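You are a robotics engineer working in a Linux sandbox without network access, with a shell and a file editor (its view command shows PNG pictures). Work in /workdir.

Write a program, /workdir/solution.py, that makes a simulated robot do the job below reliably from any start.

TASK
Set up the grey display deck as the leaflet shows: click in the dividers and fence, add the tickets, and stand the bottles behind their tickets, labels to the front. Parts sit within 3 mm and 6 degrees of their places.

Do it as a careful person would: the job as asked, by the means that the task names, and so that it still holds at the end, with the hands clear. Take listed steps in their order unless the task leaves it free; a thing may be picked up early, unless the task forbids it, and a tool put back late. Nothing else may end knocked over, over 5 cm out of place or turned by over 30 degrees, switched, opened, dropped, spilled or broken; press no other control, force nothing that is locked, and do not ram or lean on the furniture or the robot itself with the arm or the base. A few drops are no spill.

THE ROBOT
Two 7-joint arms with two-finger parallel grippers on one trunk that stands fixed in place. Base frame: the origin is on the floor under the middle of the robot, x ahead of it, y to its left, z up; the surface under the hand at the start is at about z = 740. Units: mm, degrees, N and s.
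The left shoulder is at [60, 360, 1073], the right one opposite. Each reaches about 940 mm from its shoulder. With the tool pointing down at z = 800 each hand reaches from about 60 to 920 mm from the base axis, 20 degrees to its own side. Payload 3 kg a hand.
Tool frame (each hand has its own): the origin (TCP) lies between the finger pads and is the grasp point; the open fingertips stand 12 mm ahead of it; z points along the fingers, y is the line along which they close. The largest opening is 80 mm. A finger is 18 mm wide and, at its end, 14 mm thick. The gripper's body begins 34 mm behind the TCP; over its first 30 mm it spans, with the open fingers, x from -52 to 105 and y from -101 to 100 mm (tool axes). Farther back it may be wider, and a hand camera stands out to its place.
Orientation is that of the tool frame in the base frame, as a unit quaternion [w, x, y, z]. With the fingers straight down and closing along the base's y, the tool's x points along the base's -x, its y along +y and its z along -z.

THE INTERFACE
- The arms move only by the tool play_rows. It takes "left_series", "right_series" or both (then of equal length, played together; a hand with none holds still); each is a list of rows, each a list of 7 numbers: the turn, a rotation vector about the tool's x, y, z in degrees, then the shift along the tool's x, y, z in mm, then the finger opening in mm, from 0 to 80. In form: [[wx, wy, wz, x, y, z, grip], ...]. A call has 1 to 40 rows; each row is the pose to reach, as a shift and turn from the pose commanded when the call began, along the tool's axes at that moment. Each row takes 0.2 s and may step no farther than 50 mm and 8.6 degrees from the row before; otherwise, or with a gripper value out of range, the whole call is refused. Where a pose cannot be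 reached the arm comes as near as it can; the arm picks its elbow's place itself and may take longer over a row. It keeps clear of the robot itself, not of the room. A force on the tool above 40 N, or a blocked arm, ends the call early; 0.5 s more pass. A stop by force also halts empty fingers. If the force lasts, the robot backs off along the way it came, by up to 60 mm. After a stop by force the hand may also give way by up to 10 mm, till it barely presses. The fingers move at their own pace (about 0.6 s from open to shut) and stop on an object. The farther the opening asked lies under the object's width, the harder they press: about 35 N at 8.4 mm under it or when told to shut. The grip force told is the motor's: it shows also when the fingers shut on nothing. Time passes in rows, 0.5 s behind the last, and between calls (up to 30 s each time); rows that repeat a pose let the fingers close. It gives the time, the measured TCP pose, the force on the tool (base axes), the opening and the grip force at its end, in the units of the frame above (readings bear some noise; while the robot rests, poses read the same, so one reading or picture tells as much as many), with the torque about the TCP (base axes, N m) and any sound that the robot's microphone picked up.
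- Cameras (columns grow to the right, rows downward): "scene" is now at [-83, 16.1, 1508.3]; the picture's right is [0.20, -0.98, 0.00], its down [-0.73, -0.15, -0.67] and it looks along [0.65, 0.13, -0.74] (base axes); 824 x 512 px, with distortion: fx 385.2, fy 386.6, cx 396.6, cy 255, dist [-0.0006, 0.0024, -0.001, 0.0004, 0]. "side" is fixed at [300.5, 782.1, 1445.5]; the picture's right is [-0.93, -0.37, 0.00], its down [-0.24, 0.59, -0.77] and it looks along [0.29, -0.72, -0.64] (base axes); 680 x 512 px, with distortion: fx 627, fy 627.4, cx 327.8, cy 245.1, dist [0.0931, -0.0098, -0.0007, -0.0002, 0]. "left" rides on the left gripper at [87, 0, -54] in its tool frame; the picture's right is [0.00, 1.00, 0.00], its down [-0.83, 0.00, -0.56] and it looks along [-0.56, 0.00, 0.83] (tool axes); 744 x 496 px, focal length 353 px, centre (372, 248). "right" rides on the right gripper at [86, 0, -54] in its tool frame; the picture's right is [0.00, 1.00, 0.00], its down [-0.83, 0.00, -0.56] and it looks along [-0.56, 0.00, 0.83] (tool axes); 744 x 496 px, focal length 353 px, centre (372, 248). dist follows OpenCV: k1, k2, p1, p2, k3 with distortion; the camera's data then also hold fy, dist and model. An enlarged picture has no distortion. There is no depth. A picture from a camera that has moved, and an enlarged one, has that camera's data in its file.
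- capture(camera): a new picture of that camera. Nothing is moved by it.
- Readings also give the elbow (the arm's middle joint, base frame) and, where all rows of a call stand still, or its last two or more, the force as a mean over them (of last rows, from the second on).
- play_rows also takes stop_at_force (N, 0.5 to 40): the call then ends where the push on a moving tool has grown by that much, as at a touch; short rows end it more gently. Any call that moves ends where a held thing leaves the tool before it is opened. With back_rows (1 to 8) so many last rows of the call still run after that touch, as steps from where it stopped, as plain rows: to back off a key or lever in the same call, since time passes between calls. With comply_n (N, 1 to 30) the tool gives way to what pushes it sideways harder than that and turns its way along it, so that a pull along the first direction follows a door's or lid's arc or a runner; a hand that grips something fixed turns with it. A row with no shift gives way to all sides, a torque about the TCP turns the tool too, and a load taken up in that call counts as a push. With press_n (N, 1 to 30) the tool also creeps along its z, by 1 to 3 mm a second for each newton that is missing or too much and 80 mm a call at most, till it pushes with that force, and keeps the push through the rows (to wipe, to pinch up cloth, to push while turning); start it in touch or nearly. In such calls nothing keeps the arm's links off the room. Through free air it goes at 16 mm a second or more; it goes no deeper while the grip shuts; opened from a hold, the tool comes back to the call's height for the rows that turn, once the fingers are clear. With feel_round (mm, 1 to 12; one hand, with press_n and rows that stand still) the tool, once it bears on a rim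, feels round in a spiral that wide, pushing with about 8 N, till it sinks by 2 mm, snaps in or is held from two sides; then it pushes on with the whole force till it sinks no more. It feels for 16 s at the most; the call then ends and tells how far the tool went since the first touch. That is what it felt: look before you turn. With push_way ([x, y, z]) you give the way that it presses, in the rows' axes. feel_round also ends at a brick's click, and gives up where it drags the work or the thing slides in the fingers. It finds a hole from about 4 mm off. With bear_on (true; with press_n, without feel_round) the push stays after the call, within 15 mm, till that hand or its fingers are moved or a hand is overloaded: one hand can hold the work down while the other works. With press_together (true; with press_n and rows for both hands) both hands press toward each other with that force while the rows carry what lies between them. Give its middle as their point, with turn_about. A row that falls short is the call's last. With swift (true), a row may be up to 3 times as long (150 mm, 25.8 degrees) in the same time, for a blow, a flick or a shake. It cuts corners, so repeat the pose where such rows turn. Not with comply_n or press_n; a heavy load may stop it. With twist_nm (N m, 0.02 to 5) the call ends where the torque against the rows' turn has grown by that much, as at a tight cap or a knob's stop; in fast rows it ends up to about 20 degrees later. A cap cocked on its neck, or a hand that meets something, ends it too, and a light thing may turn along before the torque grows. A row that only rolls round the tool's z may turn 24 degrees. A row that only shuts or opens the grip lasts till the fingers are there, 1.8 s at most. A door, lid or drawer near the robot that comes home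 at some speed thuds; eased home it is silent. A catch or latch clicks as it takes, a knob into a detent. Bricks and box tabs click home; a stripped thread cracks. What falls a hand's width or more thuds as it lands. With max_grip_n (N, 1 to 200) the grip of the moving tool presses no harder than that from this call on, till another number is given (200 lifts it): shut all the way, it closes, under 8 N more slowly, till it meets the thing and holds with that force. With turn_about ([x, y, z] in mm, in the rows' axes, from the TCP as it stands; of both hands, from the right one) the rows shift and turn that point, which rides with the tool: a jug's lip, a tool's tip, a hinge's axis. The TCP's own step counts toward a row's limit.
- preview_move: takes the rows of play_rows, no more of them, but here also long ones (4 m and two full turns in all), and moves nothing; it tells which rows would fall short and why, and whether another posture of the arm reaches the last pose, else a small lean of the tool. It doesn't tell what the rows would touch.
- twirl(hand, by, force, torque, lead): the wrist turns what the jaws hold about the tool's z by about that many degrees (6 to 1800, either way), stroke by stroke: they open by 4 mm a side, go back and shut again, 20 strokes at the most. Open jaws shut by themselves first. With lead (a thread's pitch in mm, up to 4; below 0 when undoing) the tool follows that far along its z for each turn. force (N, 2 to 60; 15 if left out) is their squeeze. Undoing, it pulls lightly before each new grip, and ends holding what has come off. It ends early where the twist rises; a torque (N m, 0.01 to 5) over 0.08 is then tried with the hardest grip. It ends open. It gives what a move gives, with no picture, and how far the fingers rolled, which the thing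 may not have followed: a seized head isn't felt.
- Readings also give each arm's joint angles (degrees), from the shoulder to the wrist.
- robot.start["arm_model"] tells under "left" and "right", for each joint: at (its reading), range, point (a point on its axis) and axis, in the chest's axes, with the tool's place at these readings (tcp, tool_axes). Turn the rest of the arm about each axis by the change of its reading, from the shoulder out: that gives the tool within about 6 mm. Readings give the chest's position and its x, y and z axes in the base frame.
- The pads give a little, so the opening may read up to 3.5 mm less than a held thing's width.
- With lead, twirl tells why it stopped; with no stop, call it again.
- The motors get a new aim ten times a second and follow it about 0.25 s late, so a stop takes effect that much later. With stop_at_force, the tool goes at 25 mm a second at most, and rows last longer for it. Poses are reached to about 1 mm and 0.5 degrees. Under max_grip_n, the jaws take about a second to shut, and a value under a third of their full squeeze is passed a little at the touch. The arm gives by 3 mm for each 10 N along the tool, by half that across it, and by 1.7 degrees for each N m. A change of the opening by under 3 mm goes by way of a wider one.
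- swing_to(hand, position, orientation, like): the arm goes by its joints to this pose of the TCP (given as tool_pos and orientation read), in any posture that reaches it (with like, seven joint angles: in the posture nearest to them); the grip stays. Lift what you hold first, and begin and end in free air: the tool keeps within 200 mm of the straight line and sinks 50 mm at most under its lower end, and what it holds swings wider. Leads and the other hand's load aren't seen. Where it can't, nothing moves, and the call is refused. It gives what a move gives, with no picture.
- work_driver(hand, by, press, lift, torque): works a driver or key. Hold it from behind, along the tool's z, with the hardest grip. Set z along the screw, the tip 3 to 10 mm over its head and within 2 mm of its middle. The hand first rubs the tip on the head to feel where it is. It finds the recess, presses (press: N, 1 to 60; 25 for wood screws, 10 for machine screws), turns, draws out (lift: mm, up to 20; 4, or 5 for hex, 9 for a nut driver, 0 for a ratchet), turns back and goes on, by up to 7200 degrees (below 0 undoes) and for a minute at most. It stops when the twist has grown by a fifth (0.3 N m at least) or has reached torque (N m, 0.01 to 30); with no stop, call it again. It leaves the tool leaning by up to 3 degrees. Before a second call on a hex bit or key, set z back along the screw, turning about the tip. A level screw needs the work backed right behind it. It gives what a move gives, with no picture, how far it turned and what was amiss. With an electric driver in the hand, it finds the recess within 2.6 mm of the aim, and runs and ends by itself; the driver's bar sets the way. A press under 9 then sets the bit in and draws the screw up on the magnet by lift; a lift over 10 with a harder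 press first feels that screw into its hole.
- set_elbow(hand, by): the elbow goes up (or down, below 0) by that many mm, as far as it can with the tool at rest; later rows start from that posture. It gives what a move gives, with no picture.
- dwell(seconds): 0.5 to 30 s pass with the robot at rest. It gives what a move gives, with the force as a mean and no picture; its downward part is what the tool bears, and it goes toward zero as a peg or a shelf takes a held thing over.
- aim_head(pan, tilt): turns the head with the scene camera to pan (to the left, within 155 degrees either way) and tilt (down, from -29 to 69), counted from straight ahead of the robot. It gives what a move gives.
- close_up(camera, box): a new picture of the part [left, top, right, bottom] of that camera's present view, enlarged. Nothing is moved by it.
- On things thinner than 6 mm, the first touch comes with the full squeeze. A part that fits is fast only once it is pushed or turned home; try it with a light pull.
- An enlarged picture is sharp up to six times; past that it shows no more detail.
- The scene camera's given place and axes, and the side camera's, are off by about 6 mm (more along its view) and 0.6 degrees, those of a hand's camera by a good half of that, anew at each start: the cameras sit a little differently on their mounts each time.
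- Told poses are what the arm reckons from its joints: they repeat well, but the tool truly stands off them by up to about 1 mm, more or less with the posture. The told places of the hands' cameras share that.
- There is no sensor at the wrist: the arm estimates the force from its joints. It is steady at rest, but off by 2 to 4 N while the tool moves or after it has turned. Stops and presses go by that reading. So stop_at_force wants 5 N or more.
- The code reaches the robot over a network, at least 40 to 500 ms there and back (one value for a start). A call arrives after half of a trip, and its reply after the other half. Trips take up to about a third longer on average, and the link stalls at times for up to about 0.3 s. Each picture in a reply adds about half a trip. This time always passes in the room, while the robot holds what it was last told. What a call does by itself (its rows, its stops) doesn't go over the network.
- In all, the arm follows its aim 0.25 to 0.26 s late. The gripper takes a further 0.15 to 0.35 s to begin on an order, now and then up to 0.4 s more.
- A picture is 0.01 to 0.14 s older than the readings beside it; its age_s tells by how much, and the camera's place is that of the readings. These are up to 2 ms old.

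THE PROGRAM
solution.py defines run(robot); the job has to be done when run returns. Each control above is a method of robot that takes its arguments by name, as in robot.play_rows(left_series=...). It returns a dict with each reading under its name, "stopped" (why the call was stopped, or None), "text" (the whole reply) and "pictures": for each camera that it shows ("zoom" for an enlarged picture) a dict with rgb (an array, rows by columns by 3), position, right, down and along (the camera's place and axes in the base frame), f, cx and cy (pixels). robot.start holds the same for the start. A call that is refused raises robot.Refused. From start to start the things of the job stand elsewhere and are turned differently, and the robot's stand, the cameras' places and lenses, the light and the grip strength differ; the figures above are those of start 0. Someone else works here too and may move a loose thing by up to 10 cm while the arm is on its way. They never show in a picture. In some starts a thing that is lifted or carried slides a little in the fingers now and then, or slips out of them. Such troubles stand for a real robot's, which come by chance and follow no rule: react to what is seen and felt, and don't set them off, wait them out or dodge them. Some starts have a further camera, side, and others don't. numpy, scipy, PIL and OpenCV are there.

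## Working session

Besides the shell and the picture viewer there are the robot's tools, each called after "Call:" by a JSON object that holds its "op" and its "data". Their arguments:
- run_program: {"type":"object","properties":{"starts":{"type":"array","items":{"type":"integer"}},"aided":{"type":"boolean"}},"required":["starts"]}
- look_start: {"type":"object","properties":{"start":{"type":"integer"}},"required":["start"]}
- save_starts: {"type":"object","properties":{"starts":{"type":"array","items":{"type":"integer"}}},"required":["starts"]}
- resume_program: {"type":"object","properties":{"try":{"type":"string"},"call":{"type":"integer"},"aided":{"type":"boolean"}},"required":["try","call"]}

Start 0 reads:
time_s: 0.0
left_tool_pos: [446.2, 260.5, 1031.7]
left_orientation: [0.0, -0.001, 1.0, 0.0]
left_force: [0.0, 0.0, 0.0]
left_moment: [0.0, 0.0, 0.0]
left_finger_gap: 80.0
left_grip_force: 0.1
left_joint angles: [6.6, -23.5, 7.7, 148.9, 3.8, 54.4, 11.5]
left_elbow: [8.1, 355.0, 1394.9]
right_tool_pos: [568.1, -278.7, 1007.7]
right_orientation: [0.0, -0.001, 1.0, -0.001]
right_force: [0.0, 0.0, 0.0]
right_moment: [0.0, 0.0, 0.0]
right_finger_gap: 80.0
right_grip_force: 0.1
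right_joint angles: [5.1, -1.3, 4.0, 130.0, 0.1, 51.3, 9.0]
right_elbow: [134.9, -348.0, 1391.0]
chest position: [0.0, 0.0, 1073.0]
chest axes: [[1.0, 0.0004, 0.0], [-0.0004, 1.0, 0.0], [0.0, 0.0, 1.0]]
head pan, tilt: [11.3, 48.1]
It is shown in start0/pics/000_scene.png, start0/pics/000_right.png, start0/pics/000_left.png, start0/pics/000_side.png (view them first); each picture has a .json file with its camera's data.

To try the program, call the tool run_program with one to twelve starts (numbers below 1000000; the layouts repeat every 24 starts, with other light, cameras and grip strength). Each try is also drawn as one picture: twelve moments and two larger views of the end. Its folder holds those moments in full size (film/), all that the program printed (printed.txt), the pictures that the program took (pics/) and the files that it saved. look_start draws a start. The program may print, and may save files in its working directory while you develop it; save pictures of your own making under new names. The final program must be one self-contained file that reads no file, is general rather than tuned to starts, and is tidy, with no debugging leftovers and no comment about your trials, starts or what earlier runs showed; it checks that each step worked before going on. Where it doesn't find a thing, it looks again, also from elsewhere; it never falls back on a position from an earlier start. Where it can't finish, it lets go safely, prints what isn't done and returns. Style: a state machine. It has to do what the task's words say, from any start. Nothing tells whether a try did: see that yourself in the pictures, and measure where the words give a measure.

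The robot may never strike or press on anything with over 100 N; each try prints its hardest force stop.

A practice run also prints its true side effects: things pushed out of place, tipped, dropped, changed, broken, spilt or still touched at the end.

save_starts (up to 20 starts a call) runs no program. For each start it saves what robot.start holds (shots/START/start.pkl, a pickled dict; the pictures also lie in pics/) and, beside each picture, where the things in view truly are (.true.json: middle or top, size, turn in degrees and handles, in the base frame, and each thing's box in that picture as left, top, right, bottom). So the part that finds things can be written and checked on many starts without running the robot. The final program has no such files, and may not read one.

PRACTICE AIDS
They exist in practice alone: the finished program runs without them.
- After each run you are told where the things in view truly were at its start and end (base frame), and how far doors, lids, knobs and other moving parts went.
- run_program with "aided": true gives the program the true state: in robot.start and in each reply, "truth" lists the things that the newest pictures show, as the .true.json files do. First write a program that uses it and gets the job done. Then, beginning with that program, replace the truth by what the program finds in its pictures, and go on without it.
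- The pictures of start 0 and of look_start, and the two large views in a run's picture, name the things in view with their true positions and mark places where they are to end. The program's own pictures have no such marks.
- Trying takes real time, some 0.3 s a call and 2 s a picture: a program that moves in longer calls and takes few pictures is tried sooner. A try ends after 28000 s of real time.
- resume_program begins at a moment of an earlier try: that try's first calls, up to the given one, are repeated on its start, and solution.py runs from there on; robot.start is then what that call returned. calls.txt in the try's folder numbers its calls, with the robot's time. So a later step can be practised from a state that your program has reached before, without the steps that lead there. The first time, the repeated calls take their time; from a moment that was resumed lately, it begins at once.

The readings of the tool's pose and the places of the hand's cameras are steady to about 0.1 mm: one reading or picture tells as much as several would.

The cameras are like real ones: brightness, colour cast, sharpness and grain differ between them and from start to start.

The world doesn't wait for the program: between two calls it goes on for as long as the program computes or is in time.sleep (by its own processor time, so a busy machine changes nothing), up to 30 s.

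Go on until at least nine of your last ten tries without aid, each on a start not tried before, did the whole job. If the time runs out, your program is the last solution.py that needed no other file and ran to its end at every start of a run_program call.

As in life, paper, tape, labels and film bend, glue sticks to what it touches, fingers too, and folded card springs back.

```bash
cd /workdir; ls -laR . | head -50; cat start0/pics/*.json; nproc; free -g; python3 -c "import cv2, scipy, numpy, sys; print(cv2.__version__, scipy.__version__, numpy.__version__, sys.version)"
```

```text
.:
total 16
drwxr-xr-x  4 agent agent 4096 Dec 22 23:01 .
drwxr-xr-x 22 root  root  4096 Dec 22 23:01 ..
drwxr-xr-x  2 agent agent 4096 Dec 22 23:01 pics
drwxr-xr-x  3 agent agent 4096 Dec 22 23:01 start0

./pics:
total 8
drwxr-xr-x 2 agent agent 4096 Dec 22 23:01 .
drwxr-xr-x 4 agent agent 4096 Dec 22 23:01 ..

./start0:
total 12
drwxr-xr-x 3 agent agent 4096 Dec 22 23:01 .
drwxr-xr-x 4 agent agent 4096 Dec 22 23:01 ..
drwxr-xr-x 2 agent agent 4096 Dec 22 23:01 pics

./start0/pics:
total 2272
drwxr-xr-x 2 agent agent   4096 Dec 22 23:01 .
drwxr-xr-x 3 agent agent   4096 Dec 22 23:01 ..
-rw-r--r-- 1 agent agent    194 Jan  1  1970 000_left.json
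-rw-r--r-- 1 agent agent 579282 Jan  1  1970 000_left.png
-rw-r--r-- 1 agent agent    195 Jan  1  1970 000_right.json
-rw-r--r-- 1 agent agent 539181 Jan  1  1970 000_right.png
-rw-r--r-- 1 agent agent    271 Jan  1  1970 000_scene.json
-rw-r--r-- 1 agent agent 644445 Jan  1  1970 000_scene.png
-rw-r--r-- 1 agent agent    275 Jan  1  1970 000_side.json
-rw-r--r-- 1 agent agent 530333 Jan  1  1970 000_side.png
{"position": [359.0, 260.4, 1085.5], "right": [-0.0028, 1.0, -0.0001], "down": [0.8264, 0.0024, 0.5632], "along": [0.5632, 0.0015, -0.8264], "f": 353.2, "cx": 372.0, "cy": 248.0, "age_s": 0.029}{"position": [481.1, -278.7, 1060.8], "right": [-0.0024, 1.0, -0.0005], "down": [0.8265, 0.0023, 0.5629], "along": [0.5629, 0.0009, -0.8265], "f": 353.2, "cx": 372.0, "cy": 248.0, "age_s": 0.045}{"position": [-83.0, 16.1, 1508.3], "right": [0.1955, -0.9807, 0.0], "down": [-0.73, -0.1455, -0.6678], "along": [0.6549, 0.1306, -0.7443], "f": 385.2, "cx": 396.6, "cy": 255.0, "fy": 386.6, "dist": [-0.0006, 0.0024, -0.001, 0.0004, 0], "model": "radial", "age_s": 0.042}{"position": [300.5, 782.1, 1445.5], "right": [-0.9287, -0.3708, 0.0], "down": [-0.2356, 0.59, -0.7723], "along": [0.2863, -0.7172, -0.6353], "f": 627.0, "cx": 327.8, "cy": 245.1, "fy": 627.4, "dist": [0.0931, -0.0098, -0.0007, -0.0002, 0], "model": "radial", "age_s": 0.085}2
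               total        used        free      shared  buff/cache   available
Mem:               3           0           3           0           0           3
Swap:              0           0           0
4.12.0 1.16.1 2.3.5 3.13.15 (main, Aug  5 2026, 12:25:43) [GCC 15.3.0]
```

View /workdir/start0/pics/000_scene.png

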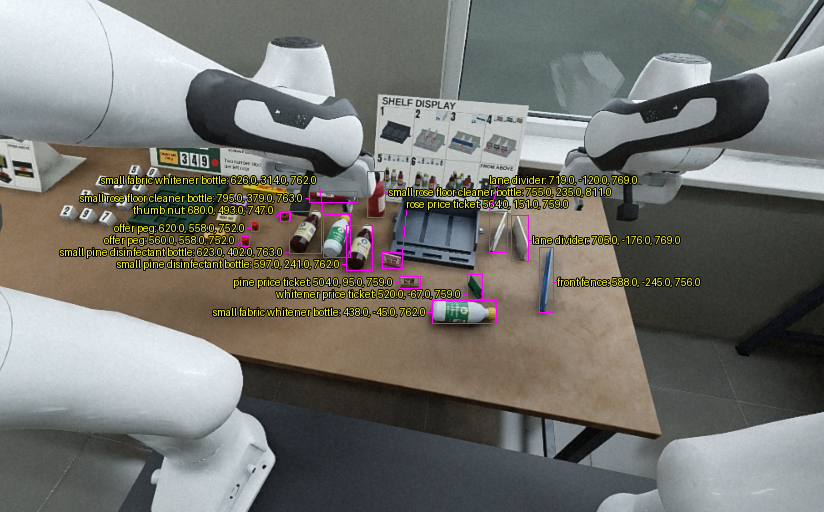

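View /workdir/start0/pics/000_right.png

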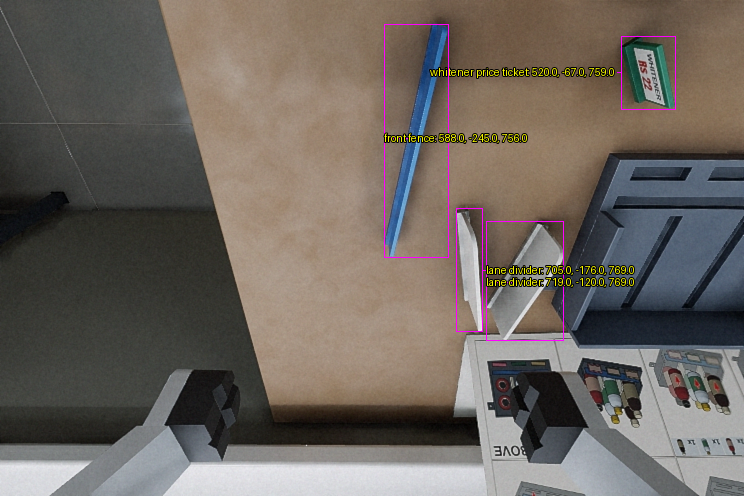

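View /workdir/start0/pics/000_left.png

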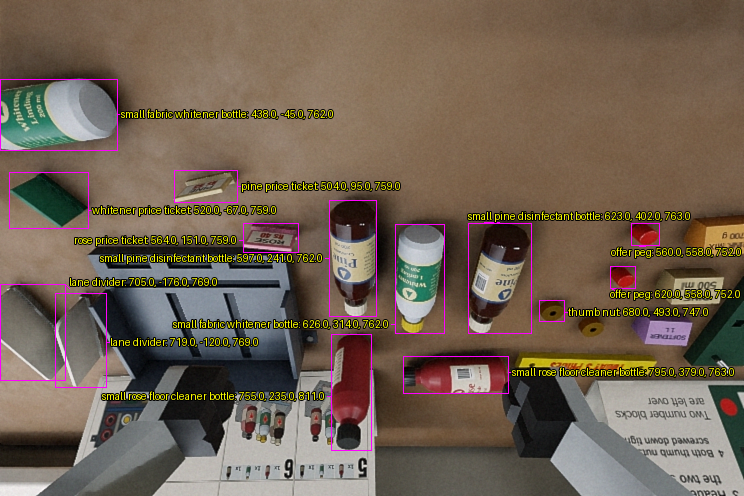

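View /workdir/start0/pics/000_side.png

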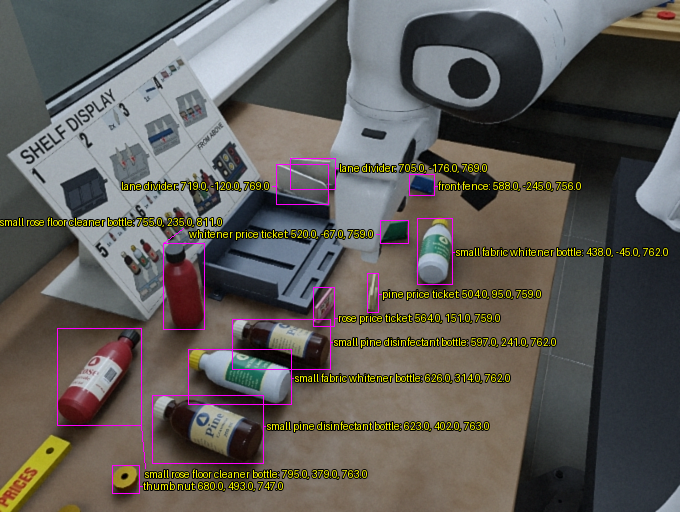

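Call:
{"op": "save_starts", "data": {"starts": [0,1,2,3,4,5,6,7,8,9,10,11,12,13,14,15,16,17,18,19]}}

```text
shots/0: start.pkl, pics/000_scene.true.json, pics/000_right.true.json, pics/000_left.true.json, pics/000_side.true.json
shots/1: start.pkl, pics/000_scene.true.json, pics/000_right.true.json, pics/000_left.true.json, pics/000_side.true.json
shots/2: start.pkl, pics/000_scene.true.json, pics/000_right.true.json, pics/000_left.true.json, pics/000_side.true.json
shots/3: start.pkl, pics/000_scene.true.json, pics/000_right.true.json, pics/000_left.true.json, pics/000_side.true.json
shots/4: start.pkl, pics/000_scene.true.json, pics/000_right.true.json, pics/000_left.true.json, pics/000_side.true.json
shots/5: start.pkl, pics/000_scene.true.json, pics/000_right.true.json, pics/000_left.true.json, pics/000_side.true.json
shots/6: start.pkl, pics/000_scene.true.json, pics/000_right.true.json, pics/000_left.true.json, pics/000_side.true.json
shots/7: start.pkl, pics/000_scene.true.json, pics/000_right.true.json, pics/000_left.true.json, pics/000_side.true.json
shots/8: start.pkl, pics/000_scene.true.json, pics/000_right.true.json, pics/000_left.true.json, pics/000_side.true.json
shots/9: start.pkl, pics/000_scene.true.json, pics/000_right.true.json, pics/000_left.true.json, pics/000_side.true.json
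shots/10: start.pkl, pics/000_scene.true.json, pics/000_right.true.json, pics/000_left.true.json, pics/000_side.true.json
shots/11: start.pkl, pics/000_scene.true.json, pics/000_right.true.json, pics/000_left.true.json, pics/000_side.true.json
shots/12: start.pkl, pics/000_scene.true.json, pics/000_right.true.json, pics/000_left.true.json, pics/000_side.true.json
shots/13: start.pkl, pics/000_scene.true.json, pics/000_right.true.json, pics/000_left.true.json, pics/000_side.true.json
shots/14: start.pkl, pics/000_scene.true.json, pics/000_right.true.json, pics/000_left.true.json, pics/000_side.true.json
shots/15: start.pkl, pics/000_scene.true.json, pics/000_right.true.json, pics/000_left.true.json, pics/000_side.true.json
shots/16: start.pkl, pics/000_scene.true.json, pics/000_right.true.json, pics/000_left.true.json, pics/000_side.true.json
shots/17: start.pkl, pics/000_scene.true.json, pics/000_right.true.json, pics/000_left.true.json, pics/000_side.true.json
shots/18: start.pkl, pics/000_scene.true.json, pics/000_right.true.json, pics/000_left.true.json, pics/000_side.true.json
shots/19: start.pkl, pics/000_scene.true.json, pics/000_right.true.json, pics/000_left.true.json, pics/000_side.true.json
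```

Call:
{"op": "look_start", "data": {"start": 1}}

```text
time_s: 0.0
left_tool_pos: [517.6, 221.5, 1107.9]
left_orientation: [0.0, 0.0, 1.0, 0.0]
left_force: [0.0, 0.0, 0.0]
left_moment: [0.0, 0.0, 0.0]
left_finger_gap: 80.1
left_grip_force: 0.1
left_joint angles: [8.8, -13.7, 7.5, 128.1, 1.9, 65.4, 15.3]
left_elbow: [63.2, 349.0, 1399.0]
right_tool_pos: [606.8, -249.9, 1102.2]
right_orientation: [0.001, -0.001, 1.0, 0.0]
right_force: [0.0, 0.0, 0.0]
right_moment: [0.0, 0.0, 0.0]
right_finger_gap: 80.1
right_grip_force: 0.1
right_joint angles: [6.4, 0.4, 5.0, 113.4, 0.0, 66.2, 11.3]
right_elbow: [143.2, -342.9, 1388.0]
chest position: [0.1, 0.2, 1073.1]
chest axes: [[1.0, 0.0004, 0.0], [-0.0004, 1.0, 0.0], [0.0, 0.0, 1.0]]
head pan, tilt: [6.7, 47.5]
pictures: runs/002_start1/pics/000_scene.png, runs/002_start1/pics/000_right.png, runs/002_start1/pics/000_left.png, runs/002_start1/pics/000_side.png
```

```bash
cd /workdir; ls shots/0 shots/0/pics; python3 -c "
import json,pickle
for c in ['scene','left']:
    d=json.load(open(f'shots/0/pics/000_{c}.true.json'))
    for t in (d if isinstance(d,list) else d.get('things',d)): print(t)
s=pickle.load(open('shots/0/start.pkl','rb'))
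for k,v in s.items():
    if k!='pictures': print(k,':',v)
for k,v in s['pictures'].items(): print(k,{a:(b if a!='rgb' else b.shape) for a,b in v.items()})
"
```

```text
shots/0:
pics
start.pkl

shots/0/pics:
000_left.json
000_left.png
000_left.true.json
000_right.json
000_right.png
000_right.true.json
000_scene.json
000_scene.png
000_scene.true.json
000_side.json
000_side.png
000_side.true.json
{'name': 'pine price ticket', 'centre': [504.0, 95.0, 759.0], 'size': [50.0, 12.0, 38.0], 'yaw': -77.0, 'tilt': 0, 'foot_top_z': [740.0, 778.0], 'box': [399, 276, 420, 288]}
{'name': 'small pine disinfectant bottle', 'centre': [597.0, 241.0, 762.0], 'size': [48.0, 48.0, 142.0], 'yaw': -91.0, 'tilt': 91, 'foot_top_z': [728.0, 796.0], 'box': [346, 225, 372, 270]}
{'name': 'small pine disinfectant bottle', 'centre': [623.0, 402.0, 763.0], 'size': [48.0, 48.0, 142.0], 'yaw': -92.0, 'tilt': 91, 'foot_top_z': [732.0, 794.0], 'box': [289, 211, 321, 253]}
{'name': 'whitener price ticket', 'centre': [520.0, -67.0, 759.0], 'size': [50.0, 12.0, 38.0], 'yaw': 35.0, 'tilt': 0, 'foot_top_z': [740.0, 778.0], 'box': [467, 274, 482, 299]}
{'name': 'small fabric whitener bottle', 'centre': [626.0, 314.0, 762.0], 'size': [48.0, 48.0, 142.0], 'yaw': -91.0, 'tilt': 91, 'foot_top_z': [728.0, 796.0], 'box': [323, 214, 350, 257]}
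{'name': 'small fabric whitener bottle', 'centre': [438.0, -45.0, 762.0], 'size': [48.0, 48.0, 142.0], 'yaw': -173.0, 'tilt': 91, 'foot_top_z': [728.0, 796.0], 'box': [432, 300, 496, 323]}
{'name': 'rose price ticket', 'centre': [564.0, 151.0, 759.0], 'size': [50.0, 12.0, 38.0], 'yaw': -96.0, 'tilt': 0, 'foot_top_z': [740.0, 778.0], 'box': [382, 252, 402, 268]}
{'name': 'small rose floor cleaner bottle', 'centre': [795.0, 379.0, 763.0], 'size': [48.0, 48.0, 142.0], 'yaw': -175.0, 'tilt': 91, 'foot_top_z': [732.0, 794.0], 'box': [309, 191, 357, 202]}
{'name': 'small rose floor cleaner bottle', 'centre': [755.0, 235.0, 811.0], 'size': [48.0, 48.0, 142.0], 'yaw': 40.0, 'tilt': 0, 'foot_top_z': [740.0, 882.0], 'box': [367, 171, 385, 217]}
{'name': 'lane divider', 'centre': [719.0, -120.0, 769.0], 'size': [12.0, 120.0, 58.0], 'yaw': -105.0, 'tilt': 0, 'foot_top_z': [740.0, 798.0], 'box': [489, 211, 507, 252]}
{'name': 'lane divider', 'centre': [705.0, -176.0, 769.0], 'size': [12.0, 120.0, 58.0], 'yaw': -78.0, 'tilt': 0, 'foot_top_z': [740.0, 798.0], 'box': [511, 215, 528, 261]}
{'name': 'front fence', 'centre': [588.0, -245.0, 756.0], 'size': [200.0, 12.0, 32.0], 'yaw': -9.0, 'tilt': 0, 'foot_top_z': [740.0, 772.0], 'box': [539, 247, 553, 312]}
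{'name': 'offer peg', 'centre': [560.0, 558.0, 752.0], 'size': [19.0, 19.0, 24.0], 'yaw': 90.0, 'tilt': 0, 'foot_top_z': [740.0, 764.0], 'box': [241, 236, 249, 246]}
{'name': 'thumb nut', 'centre': [680.0, 493.0, 747.0], 'size': [28.0, 28.0, 15.0], 'yaw': 90.0, 'tilt': 0, 'foot_top_z': [740.0, 755.0], 'box': [280, 212, 290, 221]}
{'name': 'offer peg', 'centre': [620.0, 558.0, 752.0], 'size': [19.0, 19.0, 24.0], 'yaw': 90.0, 'tilt': 0, 'foot_top_z': [740.0, 764.0], 'box': [251, 221, 259, 231]}
{'name': 'pine price ticket', 'centre': [504.0, 95.0, 759.0], 'size': [50.0, 12.0, 38.0], 'yaw': -77.0, 'tilt': 0, 'foot_top_z': [740.0, 778.0], 'box': [174, 170, 237, 202]}
{'name': 'small pine disinfectant bottle', 'centre': [597.0, 241.0, 762.0], 'size': [48.0, 48.0, 142.0], 'yaw': -91.0, 'tilt': 91, 'foot_top_z': [728.0, 796.0], 'box': [329, 200, 376, 316]}
{'name': 'small pine disinfectant bottle', 'centre': [623.0, 402.0, 763.0], 'size': [48.0, 48.0, 142.0], 'yaw': -92.0, 'tilt': 91, 'foot_top_z': [732.0, 794.0], 'box': [468, 223, 531, 333]}
{'name': 'whitener price ticket', 'centre': [520.0, -67.0, 759.0], 'size': [50.0, 12.0, 38.0], 'yaw': 35.0, 'tilt': 0, 'foot_top_z': [740.0, 778.0], 'box': [9, 172, 88, 228]}
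{'name': 'small fabric whitener bottle', 'centre': [626.0, 314.0, 762.0], 'size': [48.0, 48.0, 142.0], 'yaw': -91.0, 'tilt': 91, 'foot_top_z': [728.0, 796.0], 'box': [395, 224, 444, 333]}
{'name': 'small fabric whitener bottle', 'centre': [438.0, -45.0, 762.0], 'size': [48.0, 48.0, 142.0], 'yaw': -173.0, 'tilt': 91, 'foot_top_z': [728.0, 796.0], 'box': [0, 79, 117, 150]}
{'name': 'rose price ticket', 'centre': [564.0, 151.0, 759.0], 'size': [50.0, 12.0, 38.0], 'yaw': -96.0, 'tilt': 0, 'foot_top_z': [740.0, 778.0], 'box': [243, 223, 298, 252]}
{'name': 'small rose floor cleaner bottle', 'centre': [795.0, 379.0, 763.0], 'size': [48.0, 48.0, 142.0], 'yaw': -175.0, 'tilt': 91, 'foot_top_z': [732.0, 794.0], 'box': [403, 356, 508, 393]}
{'name': 'small rose floor cleaner bottle', 'centre': [755.0, 235.0, 811.0], 'size': [48.0, 48.0, 142.0], 'yaw': 40.0, 'tilt': 0, 'foot_top_z': [740.0, 882.0], 'box': [331, 334, 371, 450]}
{'name': 'lane divider', 'centre': [719.0, -120.0, 769.0], 'size': [12.0, 120.0, 58.0], 'yaw': -105.0, 'tilt': 0, 'foot_top_z': [740.0, 798.0], 'box': [55, 293, 106, 387]}
{'name': 'lane divider', 'centre': [705.0, -176.0, 769.0], 'size': [12.0, 120.0, 58.0], 'yaw': -78.0, 'tilt': 0, 'foot_top_z': [740.0, 798.0], 'box': [0, 284, 65, 380]}
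{'name': 'front fence', 'centre': [588.0, -245.0, 756.0], 'size': [200.0, 12.0, 32.0], 'yaw': -9.0, 'tilt': 0, 'foot_top_z': [740.0, 772.0]}
{'name': 'offer peg', 'centre': [560.0, 558.0, 752.0], 'size': [19.0, 19.0, 24.0], 'yaw': 90.0, 'tilt': 0, 'foot_top_z': [740.0, 764.0], 'box': [631, 223, 659, 245]}
{'name': 'thumb nut', 'centre': [680.0, 493.0, 747.0], 'size': [28.0, 28.0, 15.0], 'yaw': 90.0, 'tilt': 0, 'foot_top_z': [740.0, 755.0], 'box': [539, 300, 564, 321]}
{'name': 'offer peg', 'centre': [620.0, 558.0, 752.0], 'size': [19.0, 19.0, 24.0], 'yaw': 90.0, 'tilt': 0, 'foot_top_z': [740.0, 764.0], 'box': [610, 266, 635, 288]}
stopped : None
text : time_s: 0.0
left_tool_pos: [446.2, 260.5, 1031.7]
left_orientation: [0.0, -0.001, 1.0, 0.0]
left_force: [0.0, 0.0, 0.0]
left_moment: [0.0, 0.0, 0.0]
left_finger_gap: 80.0
left_grip_force: 0.1
left_joint angles: [6.6, -23.5, 7.7, 148.9, 3.8, 54.4, 11.5]
left_elbow: [8.1, 355.0, 1394.9]
right_tool_pos: [568.1, -278.7, 1007.7]
right_orientation: [0.0, -0.001, 1.0, -0.001]
right_force: [0.0, 0.0, 0.0]
right_moment: [0.0, 0.0, 0.0]
right_finger_gap: 80.0
right_grip_force: 0.1
right_joint angles: [5.1, -1.3, 4.0, 130.0, 0.1, 51.3, 9.0]
right_elbow: [134.9, -348.0, 1391.0]
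chest position: [0.0, 0.0, 1073.0]
chest axes: [[1.0, 0.0004, 0.0], [-0.0004, 1.0, 0.0], [0.0, 0.0, 1.0]]
head pan, tilt: [11.3, 48.1]
time_s : 0.0
left_tool_pos : [446.2, 260.5, 1031.7]
left_orientation : [0.0, -0.001, 1.0, 0.0]
left_force : [0.0, 0.0, 0.0]
left_moment : [0.0, 0.0, 0.0]
left_finger_gap : 80.0
left_grip_force : 0.1
left_joint angles : [6.6, -23.5, 7.7, 148.9, 3.8, 54.4, 11.5]
left_elbow : [8.1, 355.0, 1394.9]
right_tool_pos : [568.1, -278.7, 1007.7]
right_orientation : [0.0, -0.001, 1.0, -0.001]
right_force : [0.0, 0.0, 0.0]
right_moment : [0.0, 0.0, 0.0]
right_finger_gap : 80.0
right_grip_force : 0.1
right_joint angles : [5.1, -1.3, 4.0, 130.0, 0.1, 51.3, 9.0]
right_elbow : [134.9, -348.0, 1391.0]
chest position : [0.0, 0.0, 1073.0]
chest axes : [[1.0, 0.0004, 0.0], [-0.0004, 1.0, 0.0], [0.0, 0.0, 1.0]]
head pan, tilt : [11.3, 48.1]
arm_model : {'left': {'at': [6.64, -23.45, 7.67, 148.93, 3.76, 54.4, 11.54], 'range': [[-164.0, 164.0], [-99.0, 99.0], [-164.0, 164.0], [6.0, 174.0], [-164.0, 164.0], [-33.0, 179.0], [-209.0, 119.0]], 'point': [[60.0, 360.0, 0.0], [60.0, 360.0, 0.0], [-64.9, 374.6, 289.9], [8.3, 354.9, 322.4], [360.1, 277.9, 165.8], [360.1, 277.9, 165.8], [446.4, 260.3, 58.8]], 'axis': [[0.0, 0.0, -1.0], [0.1157, 0.9933, 0.0], [0.3953, -0.046, -0.9174], [0.2362, 0.9702, 0.0531], [-0.7967, 0.1621, 0.5823], [0.1993, 0.9799, -0.0002], [0.0003, 0.0001, 1.0]], 'slides': [False, False, False, False, False, False, False], 'tcp': [446.3, 260.3, -41.2], 'tool_axes': [[-1.0, -0.0008, 0.0003], [-0.0008, 1.0, -0.0001], [-0.0003, -0.0001, -1.0]]}, 'right': {'at': [5.11, -1.27, 3.96, 129.99, 0.05, 51.3, 9.0], 'range': [[-164.0, 164.0], [-99.0, 99.0], [-164.0, 164.0], [6.0, 174.0], [-164.0, 164.0], [-33.0, 179.0], [-209.0, 119.0]], 'point': [[60.0, -360.0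, 0.0], [60.0, -360.0, 0.0], [53.0, -360.6, 315.9], [134.5, -347.6, 317.7], [481.3, -292.5, 141.9], [481.3, -292.5, 141.9], [568.2, -278.8, 34.8]], 'axis': [[0.0, 0.0, 1.0], [-0.0892, 0.996, 0.0], [-0.0221, -0.002, 0.9998], [-0.1577, 0.9875, -0.0015], [0.7705, 0.1221, -0.6256], [-0.1572, 0.9876, -0.0008], [-0.0003, -0.0009, -1.0]], 'slides': [False, False, False, False, False, False, False], 'tcp': [568.1, -278.8, -65.2], 'tool_axes': [[-1.0, -0.0008, 0.0003], [-0.0008, 1.0, -0.0009], [-0.0003, -0.0009, -1.0]]}}
scene {'position': array([ -83. ,   16.1, 1508.3]), 'right': array([ 0.1955, -0.9807,  0.    ]), 'down': array([-0.73  , -0.1455, -0.6678]), 'along': array([ 0.6549,  0.1306, -0.7443]), 'f': 385.2, 'cx': 396.6, 'cy': 255.0, 'fy': 386.6, 'dist': array([-0.0006,  0.0024, -0.001 ,  0.0004,  0.    ]), 'model': 'radial', 'age_s': 0.042, 'rgb': (512, 824, 3)}
right {'position': array([ 481.1, -278.7, 1060.8]), 'right': array([-2.4e-03,  1.0e+00, -5.0e-04]), 'down': array([0.8265, 0.0023, 0.5629]), 'along': array([ 0.5629,  0.0009, -0.8265]), 'f': 353.2, 'cx': 372.0, 'cy': 248.0, 'age_s': 0.045, 'rgb': (496, 744, 3)}
left {'position': array([ 359. ,  260.4, 1085.5]), 'right': array([-2.8e-03,  1.0e+00, -1.0e-04]), 'down': array([0.8264, 0.0024, 0.5632]), 'along': array([ 0.5632,  0.0015, -0.8264]), 'f': 353.2, 'cx': 372.0, 'cy': 248.0, 'age_s': 0.029, 'rgb': (496, 744, 3)}
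side {'position': array([ 300.5,  782.1, 1445.5]), 'right': array([-0.9287, -0.3708,  0.    ]), 'down': array([-0.2356,  0.59  , -0.7723]), 'along': array([ 0.2863, -0.7172, -0.6353]), 'f': 627.0, 'cx': 327.8, 'cy': 245.1, 'fy': 627.4, 'dist': array([ 0.0931, -0.0098, -0.0007, -0.0002,  0.    ]), 'model': 'radial', 'age_s': 0.085, 'rgb': (512, 680, 3)}
```

View /workdir/runs/002_start1/pics/000_scene.png

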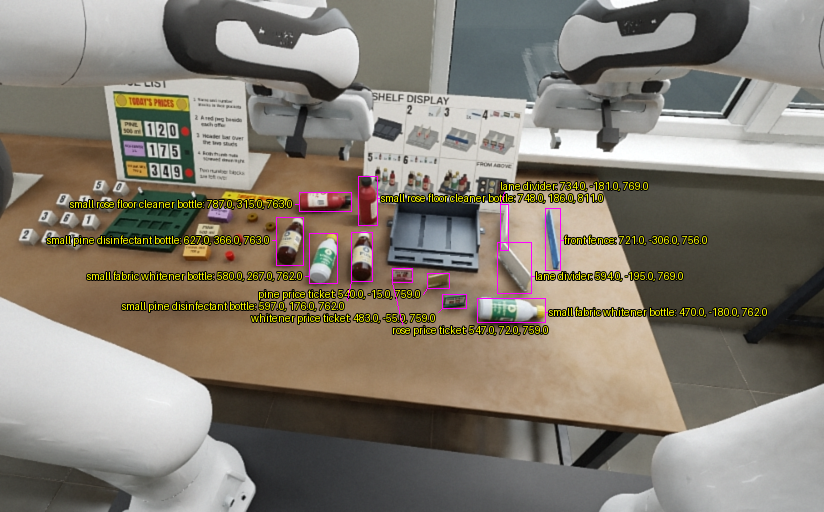

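Call:
{"op": "save_starts", "data": {"starts": [20,21,22,23,24,25,26,27]}}

```text
shots/20: start.pkl, pics/000_scene.true.json, pics/000_right.true.json, pics/000_left.true.json, pics/000_side.true.json
shots/21: start.pkl, pics/000_scene.true.json, pics/000_right.true.json, pics/000_left.true.json, pics/000_side.true.json
shots/22: start.pkl, pics/000_scene.true.json, pics/000_right.true.json, pics/000_left.true.json, pics/000_side.true.json
shots/23: start.pkl, pics/000_scene.true.json, pics/000_right.true.json, pics/000_left.true.json, pics/000_side.true.json
shots/24: start.pkl, pics/000_scene.true.json, pics/000_right.true.json, pics/000_left.true.json, pics/000_side.true.json
shots/25: start.pkl, pics/000_scene.true.json, pics/000_right.true.json, pics/000_left.true.json, pics/000_side.true.json
shots/26: start.pkl, pics/000_scene.true.json, pics/000_right.true.json, pics/000_left.true.json, pics/000_side.true.json
shots/27: start.pkl, pics/000_scene.true.json, pics/000_right.true.json, pics/000_left.true.json, pics/000_side.true.json
```

```bash
cd /workdir; mkdir -p tmp; cat > tmp/ov.py <<'E'
import json,pickle,numpy as np,cv2
ims=[]
for s in range(28):
    st=pickle.load(open(f'shots/{s}/start.pkl','rb'))
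    p=st['pictures']
    print(s,list(p),{k:(v['rgb'].shape[:2],v['f']) for k,v in p.items()},st['head pan, tilt'],st['left_tool_pos'],st['right_tool_pos'])
    im=p['scene']['rgb'][60:360,230:680].copy()
    cv2.putText(im,str(s),(5,25),0,0.9,(255,255,0),2)
    ims.append(im)
for k in range(2):
    g=np.vstack([np.hstack(ims[k*12+r*3:k*12+r*3+3]) for r in range(4)])
    cv2.imwrite(f'tmp/ov{k}.png',g[...,::-1])
E
python3 tmp/ov.py
```

```text
0 ['scene', 'right', 'left', 'side'] {'scene': ((512, 824), 385.2), 'right': ((496, 744), 353.2), 'left': ((496, 744), 353.2), 'side': ((512, 680), 627.0)} [11.3, 48.1] [446.2, 260.5, 1031.7] [568.1, -278.7, 1007.7]
1 ['scene', 'right', 'left', 'side'] {'scene': ((512, 824), 412.2), 'right': ((496, 744), 353.2), 'left': ((496, 744), 353.2), 'side': ((512, 680), 630.0)} [6.7, 47.5] [517.6, 221.5, 1107.9] [606.8, -249.9, 1102.2]
2 ['scene', 'right', 'left', 'side'] {'scene': ((512, 824), 357.9), 'right': ((496, 744), 353.2), 'left': ((496, 744), 353.2), 'side': ((512, 680), 517.1)} [7.8, 44.2] [581.2, 315.1, 1041.6] [670.9, -193.8, 1026.3]
3 ['scene', 'right', 'left', 'side'] {'scene': ((512, 824), 392.0), 'right': ((496, 744), 353.2), 'left': ((496, 744), 353.2), 'side': ((512, 680), 632.4)} [11.6, 44.2] [435.9, 275.4, 1045.2] [530.7, -148.4, 1098.2]
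4 ['scene', 'right', 'left', 'side'] {'scene': ((512, 824), 408.1), 'right': ((496, 744), 353.2), 'left': ((496, 744), 353.2), 'side': ((512, 680), 699.5)} [8.5, 47.3] [512.1, 193.0, 1071.5] [602.5, -263.4, 1017.8]
5 ['scene', 'right', 'left', 'side'] {'scene': ((512, 824), 321.8), 'right': ((496, 744), 353.2), 'left': ((496, 744), 353.2), 'side': ((512, 680), 649.6)} [6.8, 45.1] [464.1, 230.2, 1024.7] [501.2, -134.2, 1112.9]
6 ['scene', 'right', 'left', 'side'] {'scene': ((512, 824), 423.7), 'right': ((496, 744), 353.2), 'left': ((496, 744), 353.2), 'side': ((512, 680), 542.4)} [9.4, 44.2] [528.1, 238.8, 1031.3] [638.5, -231.4, 1101.9]
7 ['scene', 'right', 'left', 'side'] {'scene': ((512, 824), 439.0), 'right': ((496, 744), 353.2), 'left': ((496, 744), 353.2), 'side': ((512, 680), 516.0)} [11.7, 46.2] [578.5, 315.8, 1077.3] [541.0, -144.6, 1109.5]
8 ['scene', 'right', 'left', 'side'] {'scene': ((512, 824), 327.8), 'right': ((496, 744), 353.2), 'left': ((496, 744), 353.2), 'side': ((512, 680), 497.6)} [24.8, 41.6] [459.0, 261.3, 1014.9] [537.6, -154.1, 1111.2]
9 ['scene', 'right', 'left', 'side'] {'scene': ((512, 824), 314.7), 'right': ((496, 744), 353.2), 'left': ((496, 744), 353.2), 'side': ((512, 680), 564.7)} [11.4, 47.5] [592.7, 249.3, 1090.2] [610.9, -308.1, 1021.5]
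10 ['scene', 'right', 'left', 'side'] {'scene': ((512, 824), 396.7), 'right': ((496, 744), 353.2), 'left': ((496, 744), 353.2), 'side': ((512, 680), 699.5)} [2.1, 45.9] [526.0, 97.8, 1070.2] [573.2, -307.9, 1028.4]
11 ['scene', 'right', 'left', 'side'] {'scene': ((512, 824), 401.8), 'right': ((496, 744), 353.2), 'left': ((496, 744), 353.2), 'side': ((512, 680), 548.3)} [4.2, 47.8] [430.1, 306.3, 1040.1] [658.6, -197.6, 1107.0]
12 ['scene', 'right', 'left', 'side'] {'scene': ((512, 824), 440.9), 'right': ((496, 744), 353.2), 'left': ((496, 744), 353.2), 'side': ((512, 680), 549.7)} [6.4, 47.8] [504.0, 150.3, 1056.2] [528.3, -215.5, 1081.4]
13 ['scene', 'right', 'left', 'side'] {'scene': ((512, 824), 390.4), 'right': ((496, 744), 353.2), 'left': ((496, 744), 353.2), 'side': ((512, 680), 625.0)} [6.7, 47.0] [519.1, 209.7, 1084.6] [450.6, -261.2, 1061.3]
14 ['scene', 'right', 'left', 'side'] {'scene': ((512, 824), 362.9), 'right': ((496, 744), 353.2), 'left': ((496, 744), 353.2), 'side': ((512, 680), 683.3)} [5.0, 43.3] [492.0, 250.4, 1059.7] [488.8, -218.5, 1013.7]
15 ['scene', 'right', 'left', 'side'] {'scene': ((512, 824), 382.4), 'right': ((496, 744), 353.2), 'left': ((496, 744), 353.2), 'side': ((512, 680), 699.5)} [12.0, 47.9] [558.2, 220.5, 1114.3] [544.7, -211.0, 1023.3]
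16 ['scene', 'right', 'left', 'side'] {'scene': ((512, 824), 351.0), 'right': ((496, 744), 353.2), 'left': ((496, 744), 353.2), 'side': ((512, 680), 612.6)} [3.0, 47.2] [614.6, 270.8, 1036.3] [577.0, -223.0, 1082.6]
17 ['scene', 'right', 'left', 'side'] {'scene': ((512, 824), 351.2), 'right': ((496, 744), 353.2), 'left': ((496, 744), 353.2), 'side': ((512, 680), 578.1)} [14.9, 47.3] [523.7, 382.1, 1048.4] [479.1, -75.5, 1054.1]
18 ['scene', 'right', 'left', 'side'] {'scene': ((512, 824), 369.4), 'right': ((496, 744), 353.2), 'left': ((496, 744), 353.2), 'side': ((512, 680), 577.6)} [4.8, 45.4] [620.5, 282.0, 1015.5] [583.2, -285.8, 1041.4]
19 ['scene', 'right', 'left', 'side'] {'scene': ((512, 824), 415.2), 'right': ((496, 744), 353.2), 'left': ((496, 744), 353.2), 'side': ((512, 680), 557.8)} [11.0, 46.1] [523.5, 340.1, 1068.9] [482.7, -48.2, 1025.7]
20 ['scene', 'right', 'left', 'side'] {'scene': ((512, 824), 324.1), 'right': ((496, 744), 353.2), 'left': ((496, 744), 353.2), 'side': ((512, 680), 676.4)} [12.1, 45.8] [455.8, 329.6, 1101.4] [507.7, -94.0, 1075.0]
21 ['scene', 'right', 'left', 'side'] {'scene': ((512, 824), 327.8), 'right': ((496, 744), 353.2), 'left': ((496, 744), 353.2), 'side': ((512, 680), 699.5)} [5.9, 45.4] [513.9, 311.0, 1113.2] [554.9, -161.5, 1023.0]
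22 ['scene', 'right', 'left', 'side'] {'scene': ((512, 824), 422.1), 'right': ((496, 744), 353.2), 'left': ((496, 744), 353.2), 'side': ((512, 680), 699.5)} [0.1, 46.4] [553.8, 209.3, 1068.4] [572.9, -219.3, 1075.8]
23 ['scene', 'right', 'left', 'side'] {'scene': ((512, 824), 433.0), 'right': ((496, 744), 353.2), 'left': ((496, 744), 353.2), 'side': ((512, 680), 614.0)} [9.8, 45.5] [578.5, 320.7, 1085.8] [528.9, -167.5, 1095.5]
24 ['scene', 'right', 'left', 'side'] {'scene': ((512, 824), 328.2), 'right': ((496, 744), 353.2), 'left': ((496, 744), 353.2), 'side': ((512, 680), 625.9)} [13.9, 46.4] [623.6, 305.4, 1014.5] [493.8, -218.2, 1022.0]
25 ['scene', 'right', 'left', 'side'] {'scene': ((512, 824), 364.6), 'right': ((496, 744), 353.2), 'left': ((496, 744), 353.2), 'side': ((512, 680), 699.5)} [4.9, 46.0] [547.8, 228.4, 1007.6] [558.3, -314.4, 1067.4]
26 ['scene', 'right', 'left', 'side'] {'scene': ((512, 824), 350.2), 'right': ((496, 744), 353.2), 'left': ((496, 744), 353.2), 'side': ((512, 680), 490.4)} [5.5, 44.4] [602.4, 353.9, 1069.4] [592.7, -172.8, 1086.1]
27 ['scene', 'right', 'left', 'side'] {'scene': ((512, 824), 358.0), 'right': ((496, 744), 353.2), 'left': ((496, 744), 353.2), 'side': ((512, 680), 501.4)} [17.6, 46.0] [529.6, 356.1, 1049.2] [574.9, -114.7, 1079.1]
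```

View /workdir/tmp/ov0.png

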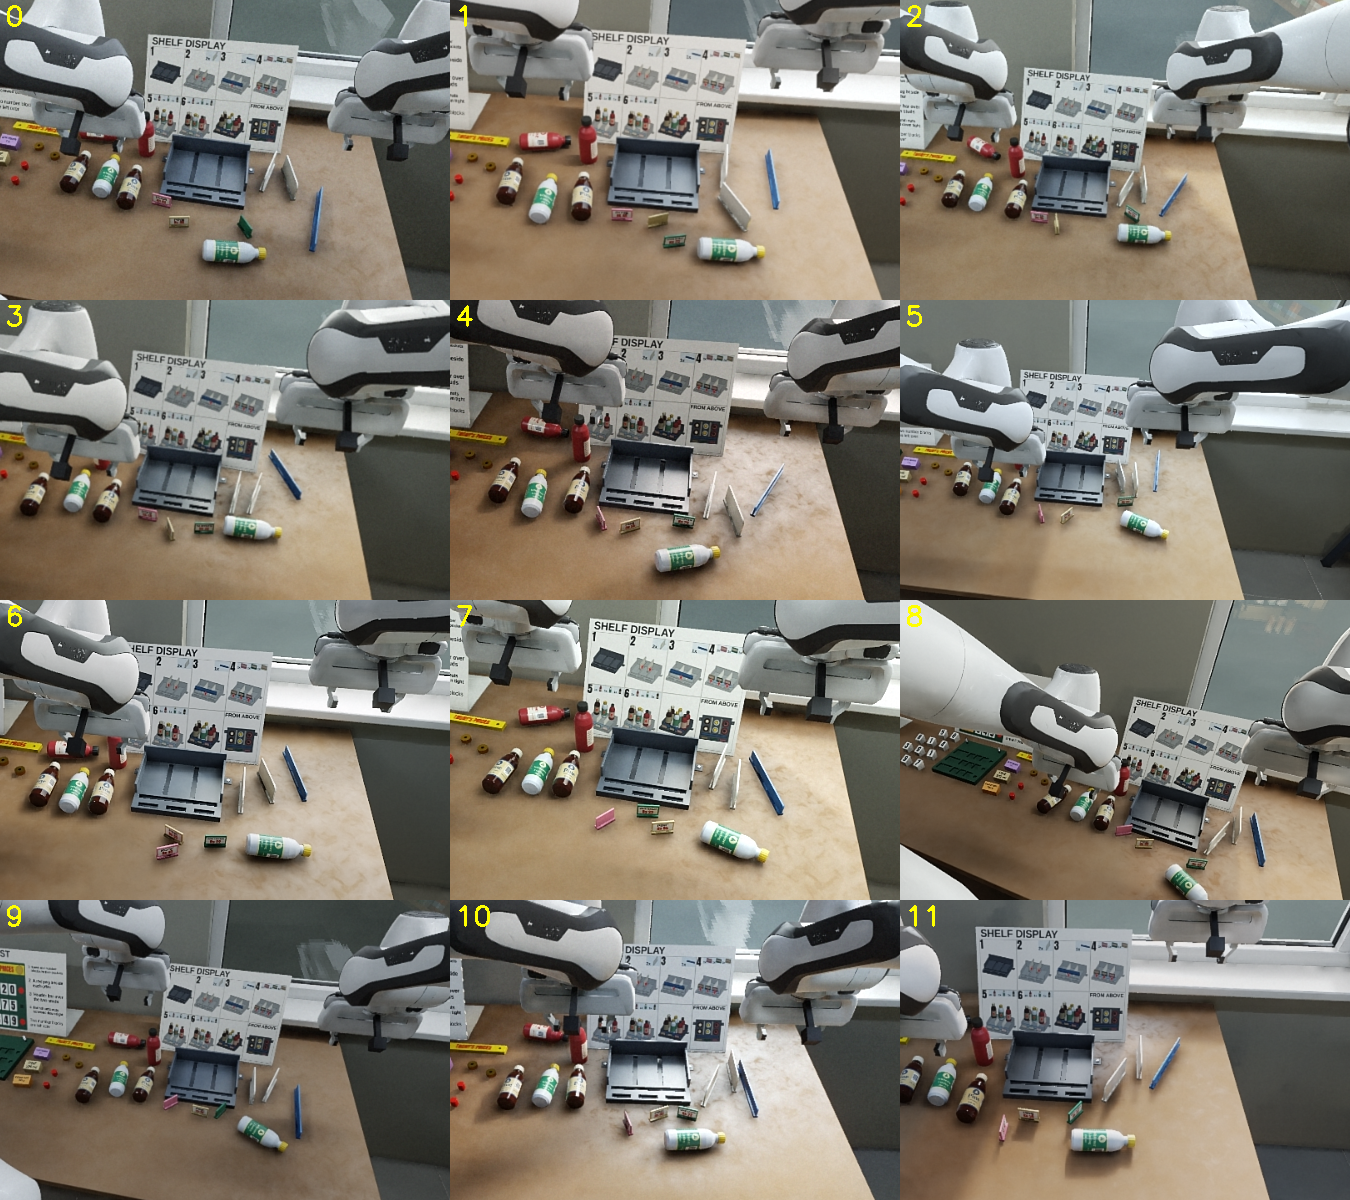

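View /workdir/tmp/ov1.png

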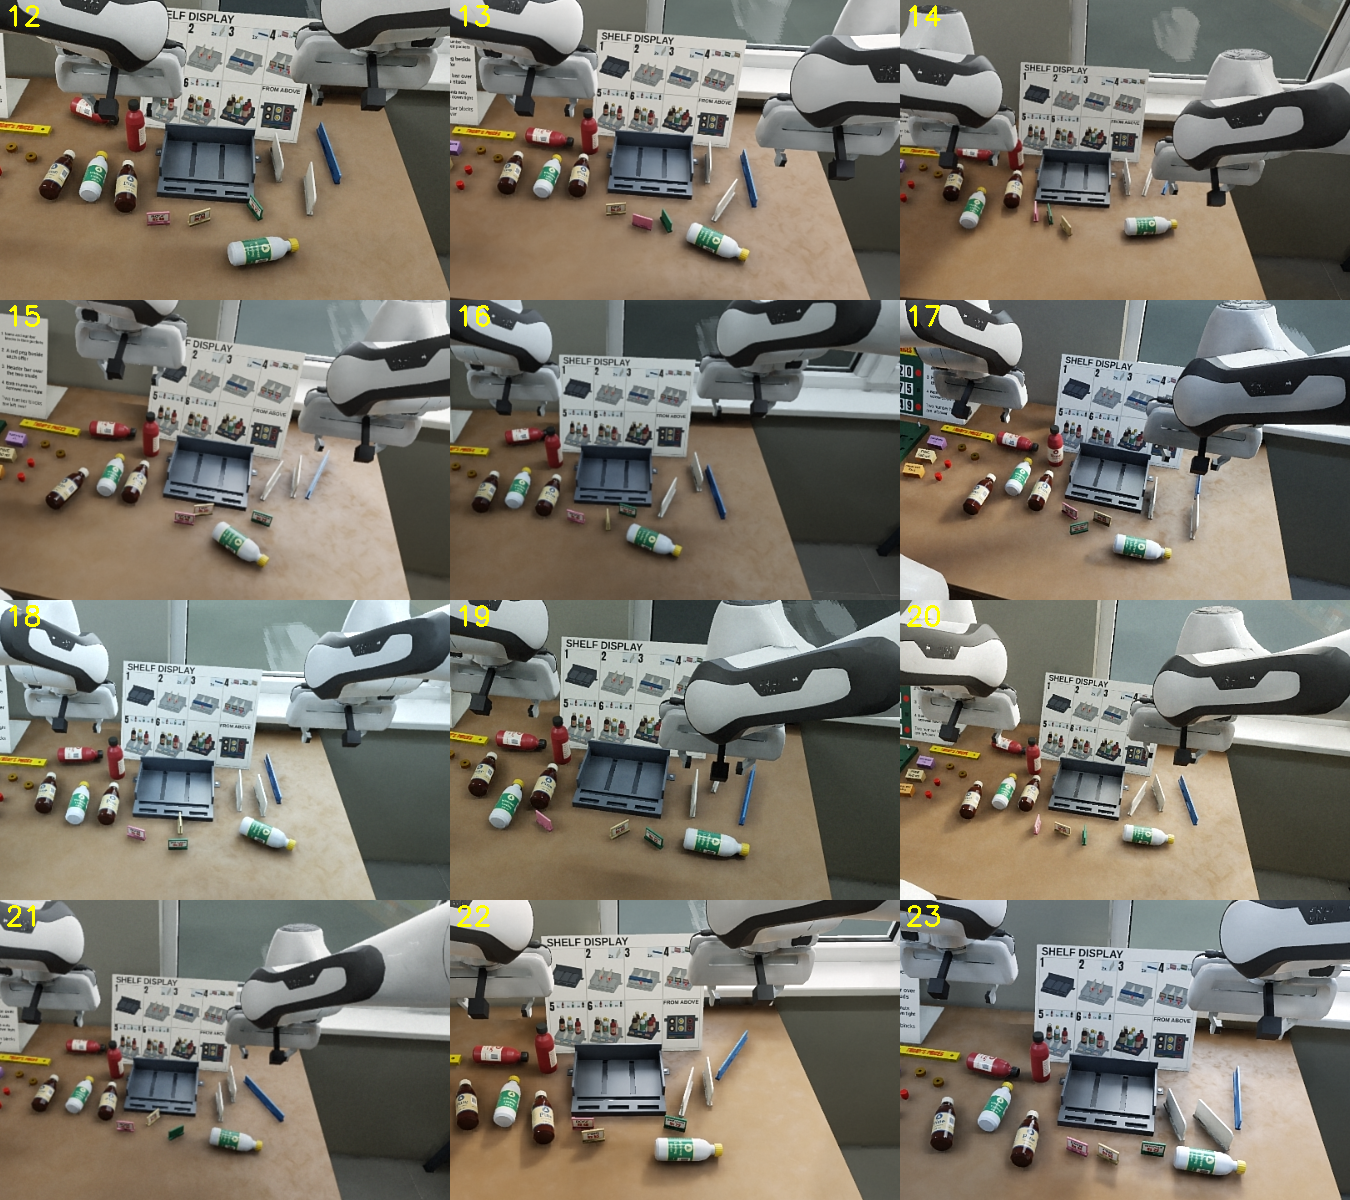

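```bash
cd /workdir; cat > tmp/tr.py <<'E'
import json,pickle,numpy as np
for s in range(28):
    T={}
    for c in ['scene','left','right','side']:
        for t in json.load(open(f'shots/{s}/pics/000_{c}.true.json')):
            T[(t['name'],tuple(t['centre']))]=t
    print(s,' | '.join(f"{k[0].replace('small ','')[:6]}{'T' if 'ticket' in k[0] else ''} {int(k[1][0])},{int(k[1][1])},{int(t['yaw'])}{'L' if t['tilt']>40 else ''}" for k,t in sorted(T.items()) if any(w in k[0] for w in ['ticket','bottle','divider','fence','deck'])))
print(set(k[0] for k in T))
E
python3 tmp/tr.py
cat > solution.py <<'E'
import numpy as np, cv2
def proj(p,X):
    d=np.array(X)-p['position']
    z=d@p['along']
    return p['cx']+p['f']*(d@p['right'])/z, p['cy']+p['f']*(d@p['down'])/z
def run(robot):
    print(robot.start.get('truth'))
    p=robot.start['pictures']['scene']
    r=robot.swing_to(hand='left',position=[400,450,1100],orientation=[0,0,1,0])
    print(r['text'])
    r=robot.swing_to(hand='right',position=[400,-450,1100],orientation=[0,0,1,0])
    r=robot.capture(camera='scene')
    print(r['text'])
    u,v=proj(p,[850,50,870])
    r=robot.close_up(camera='scene',box=[int(u-100),int(v-75),int(u+100),int(v+75)])
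    print(r['text'],{k:(v if k!='rgb' else v.shape) for k,v in r['pictures']['zoom'].items()})
    u,v=proj(p,[680,30,760])
    r=robot.close_up(camera='scene',box=[int(u-70),int(v-50),int(u+70),int(v+50)])
    r=robot.swing_to(hand='right',position=[560,20,1050],orientation=[0,0,1,0])
    r=robot.capture(camera='right')
    r=robot.close_up(camera='right',box=[222,150,522,350])
    print(r['text'],{k:(v if k!='rgb' else v.shape) for k,v in r['pictures']['zoom'].items()})
    r=robot.play_rows(right_series=[[0,0,0,0,0,10,80]])
    print(r['text'],r['pictures'].keys(), r.keys())
E
```

```text
Traceback (most recent call last):
  File "/workdir/tmp/tr.py", line 6, in <module>
    T[(t['name'],tuple(t['centre']))]=t
       ~^^^^^^^^
TypeError: string indices must be integers, not 'str'
```

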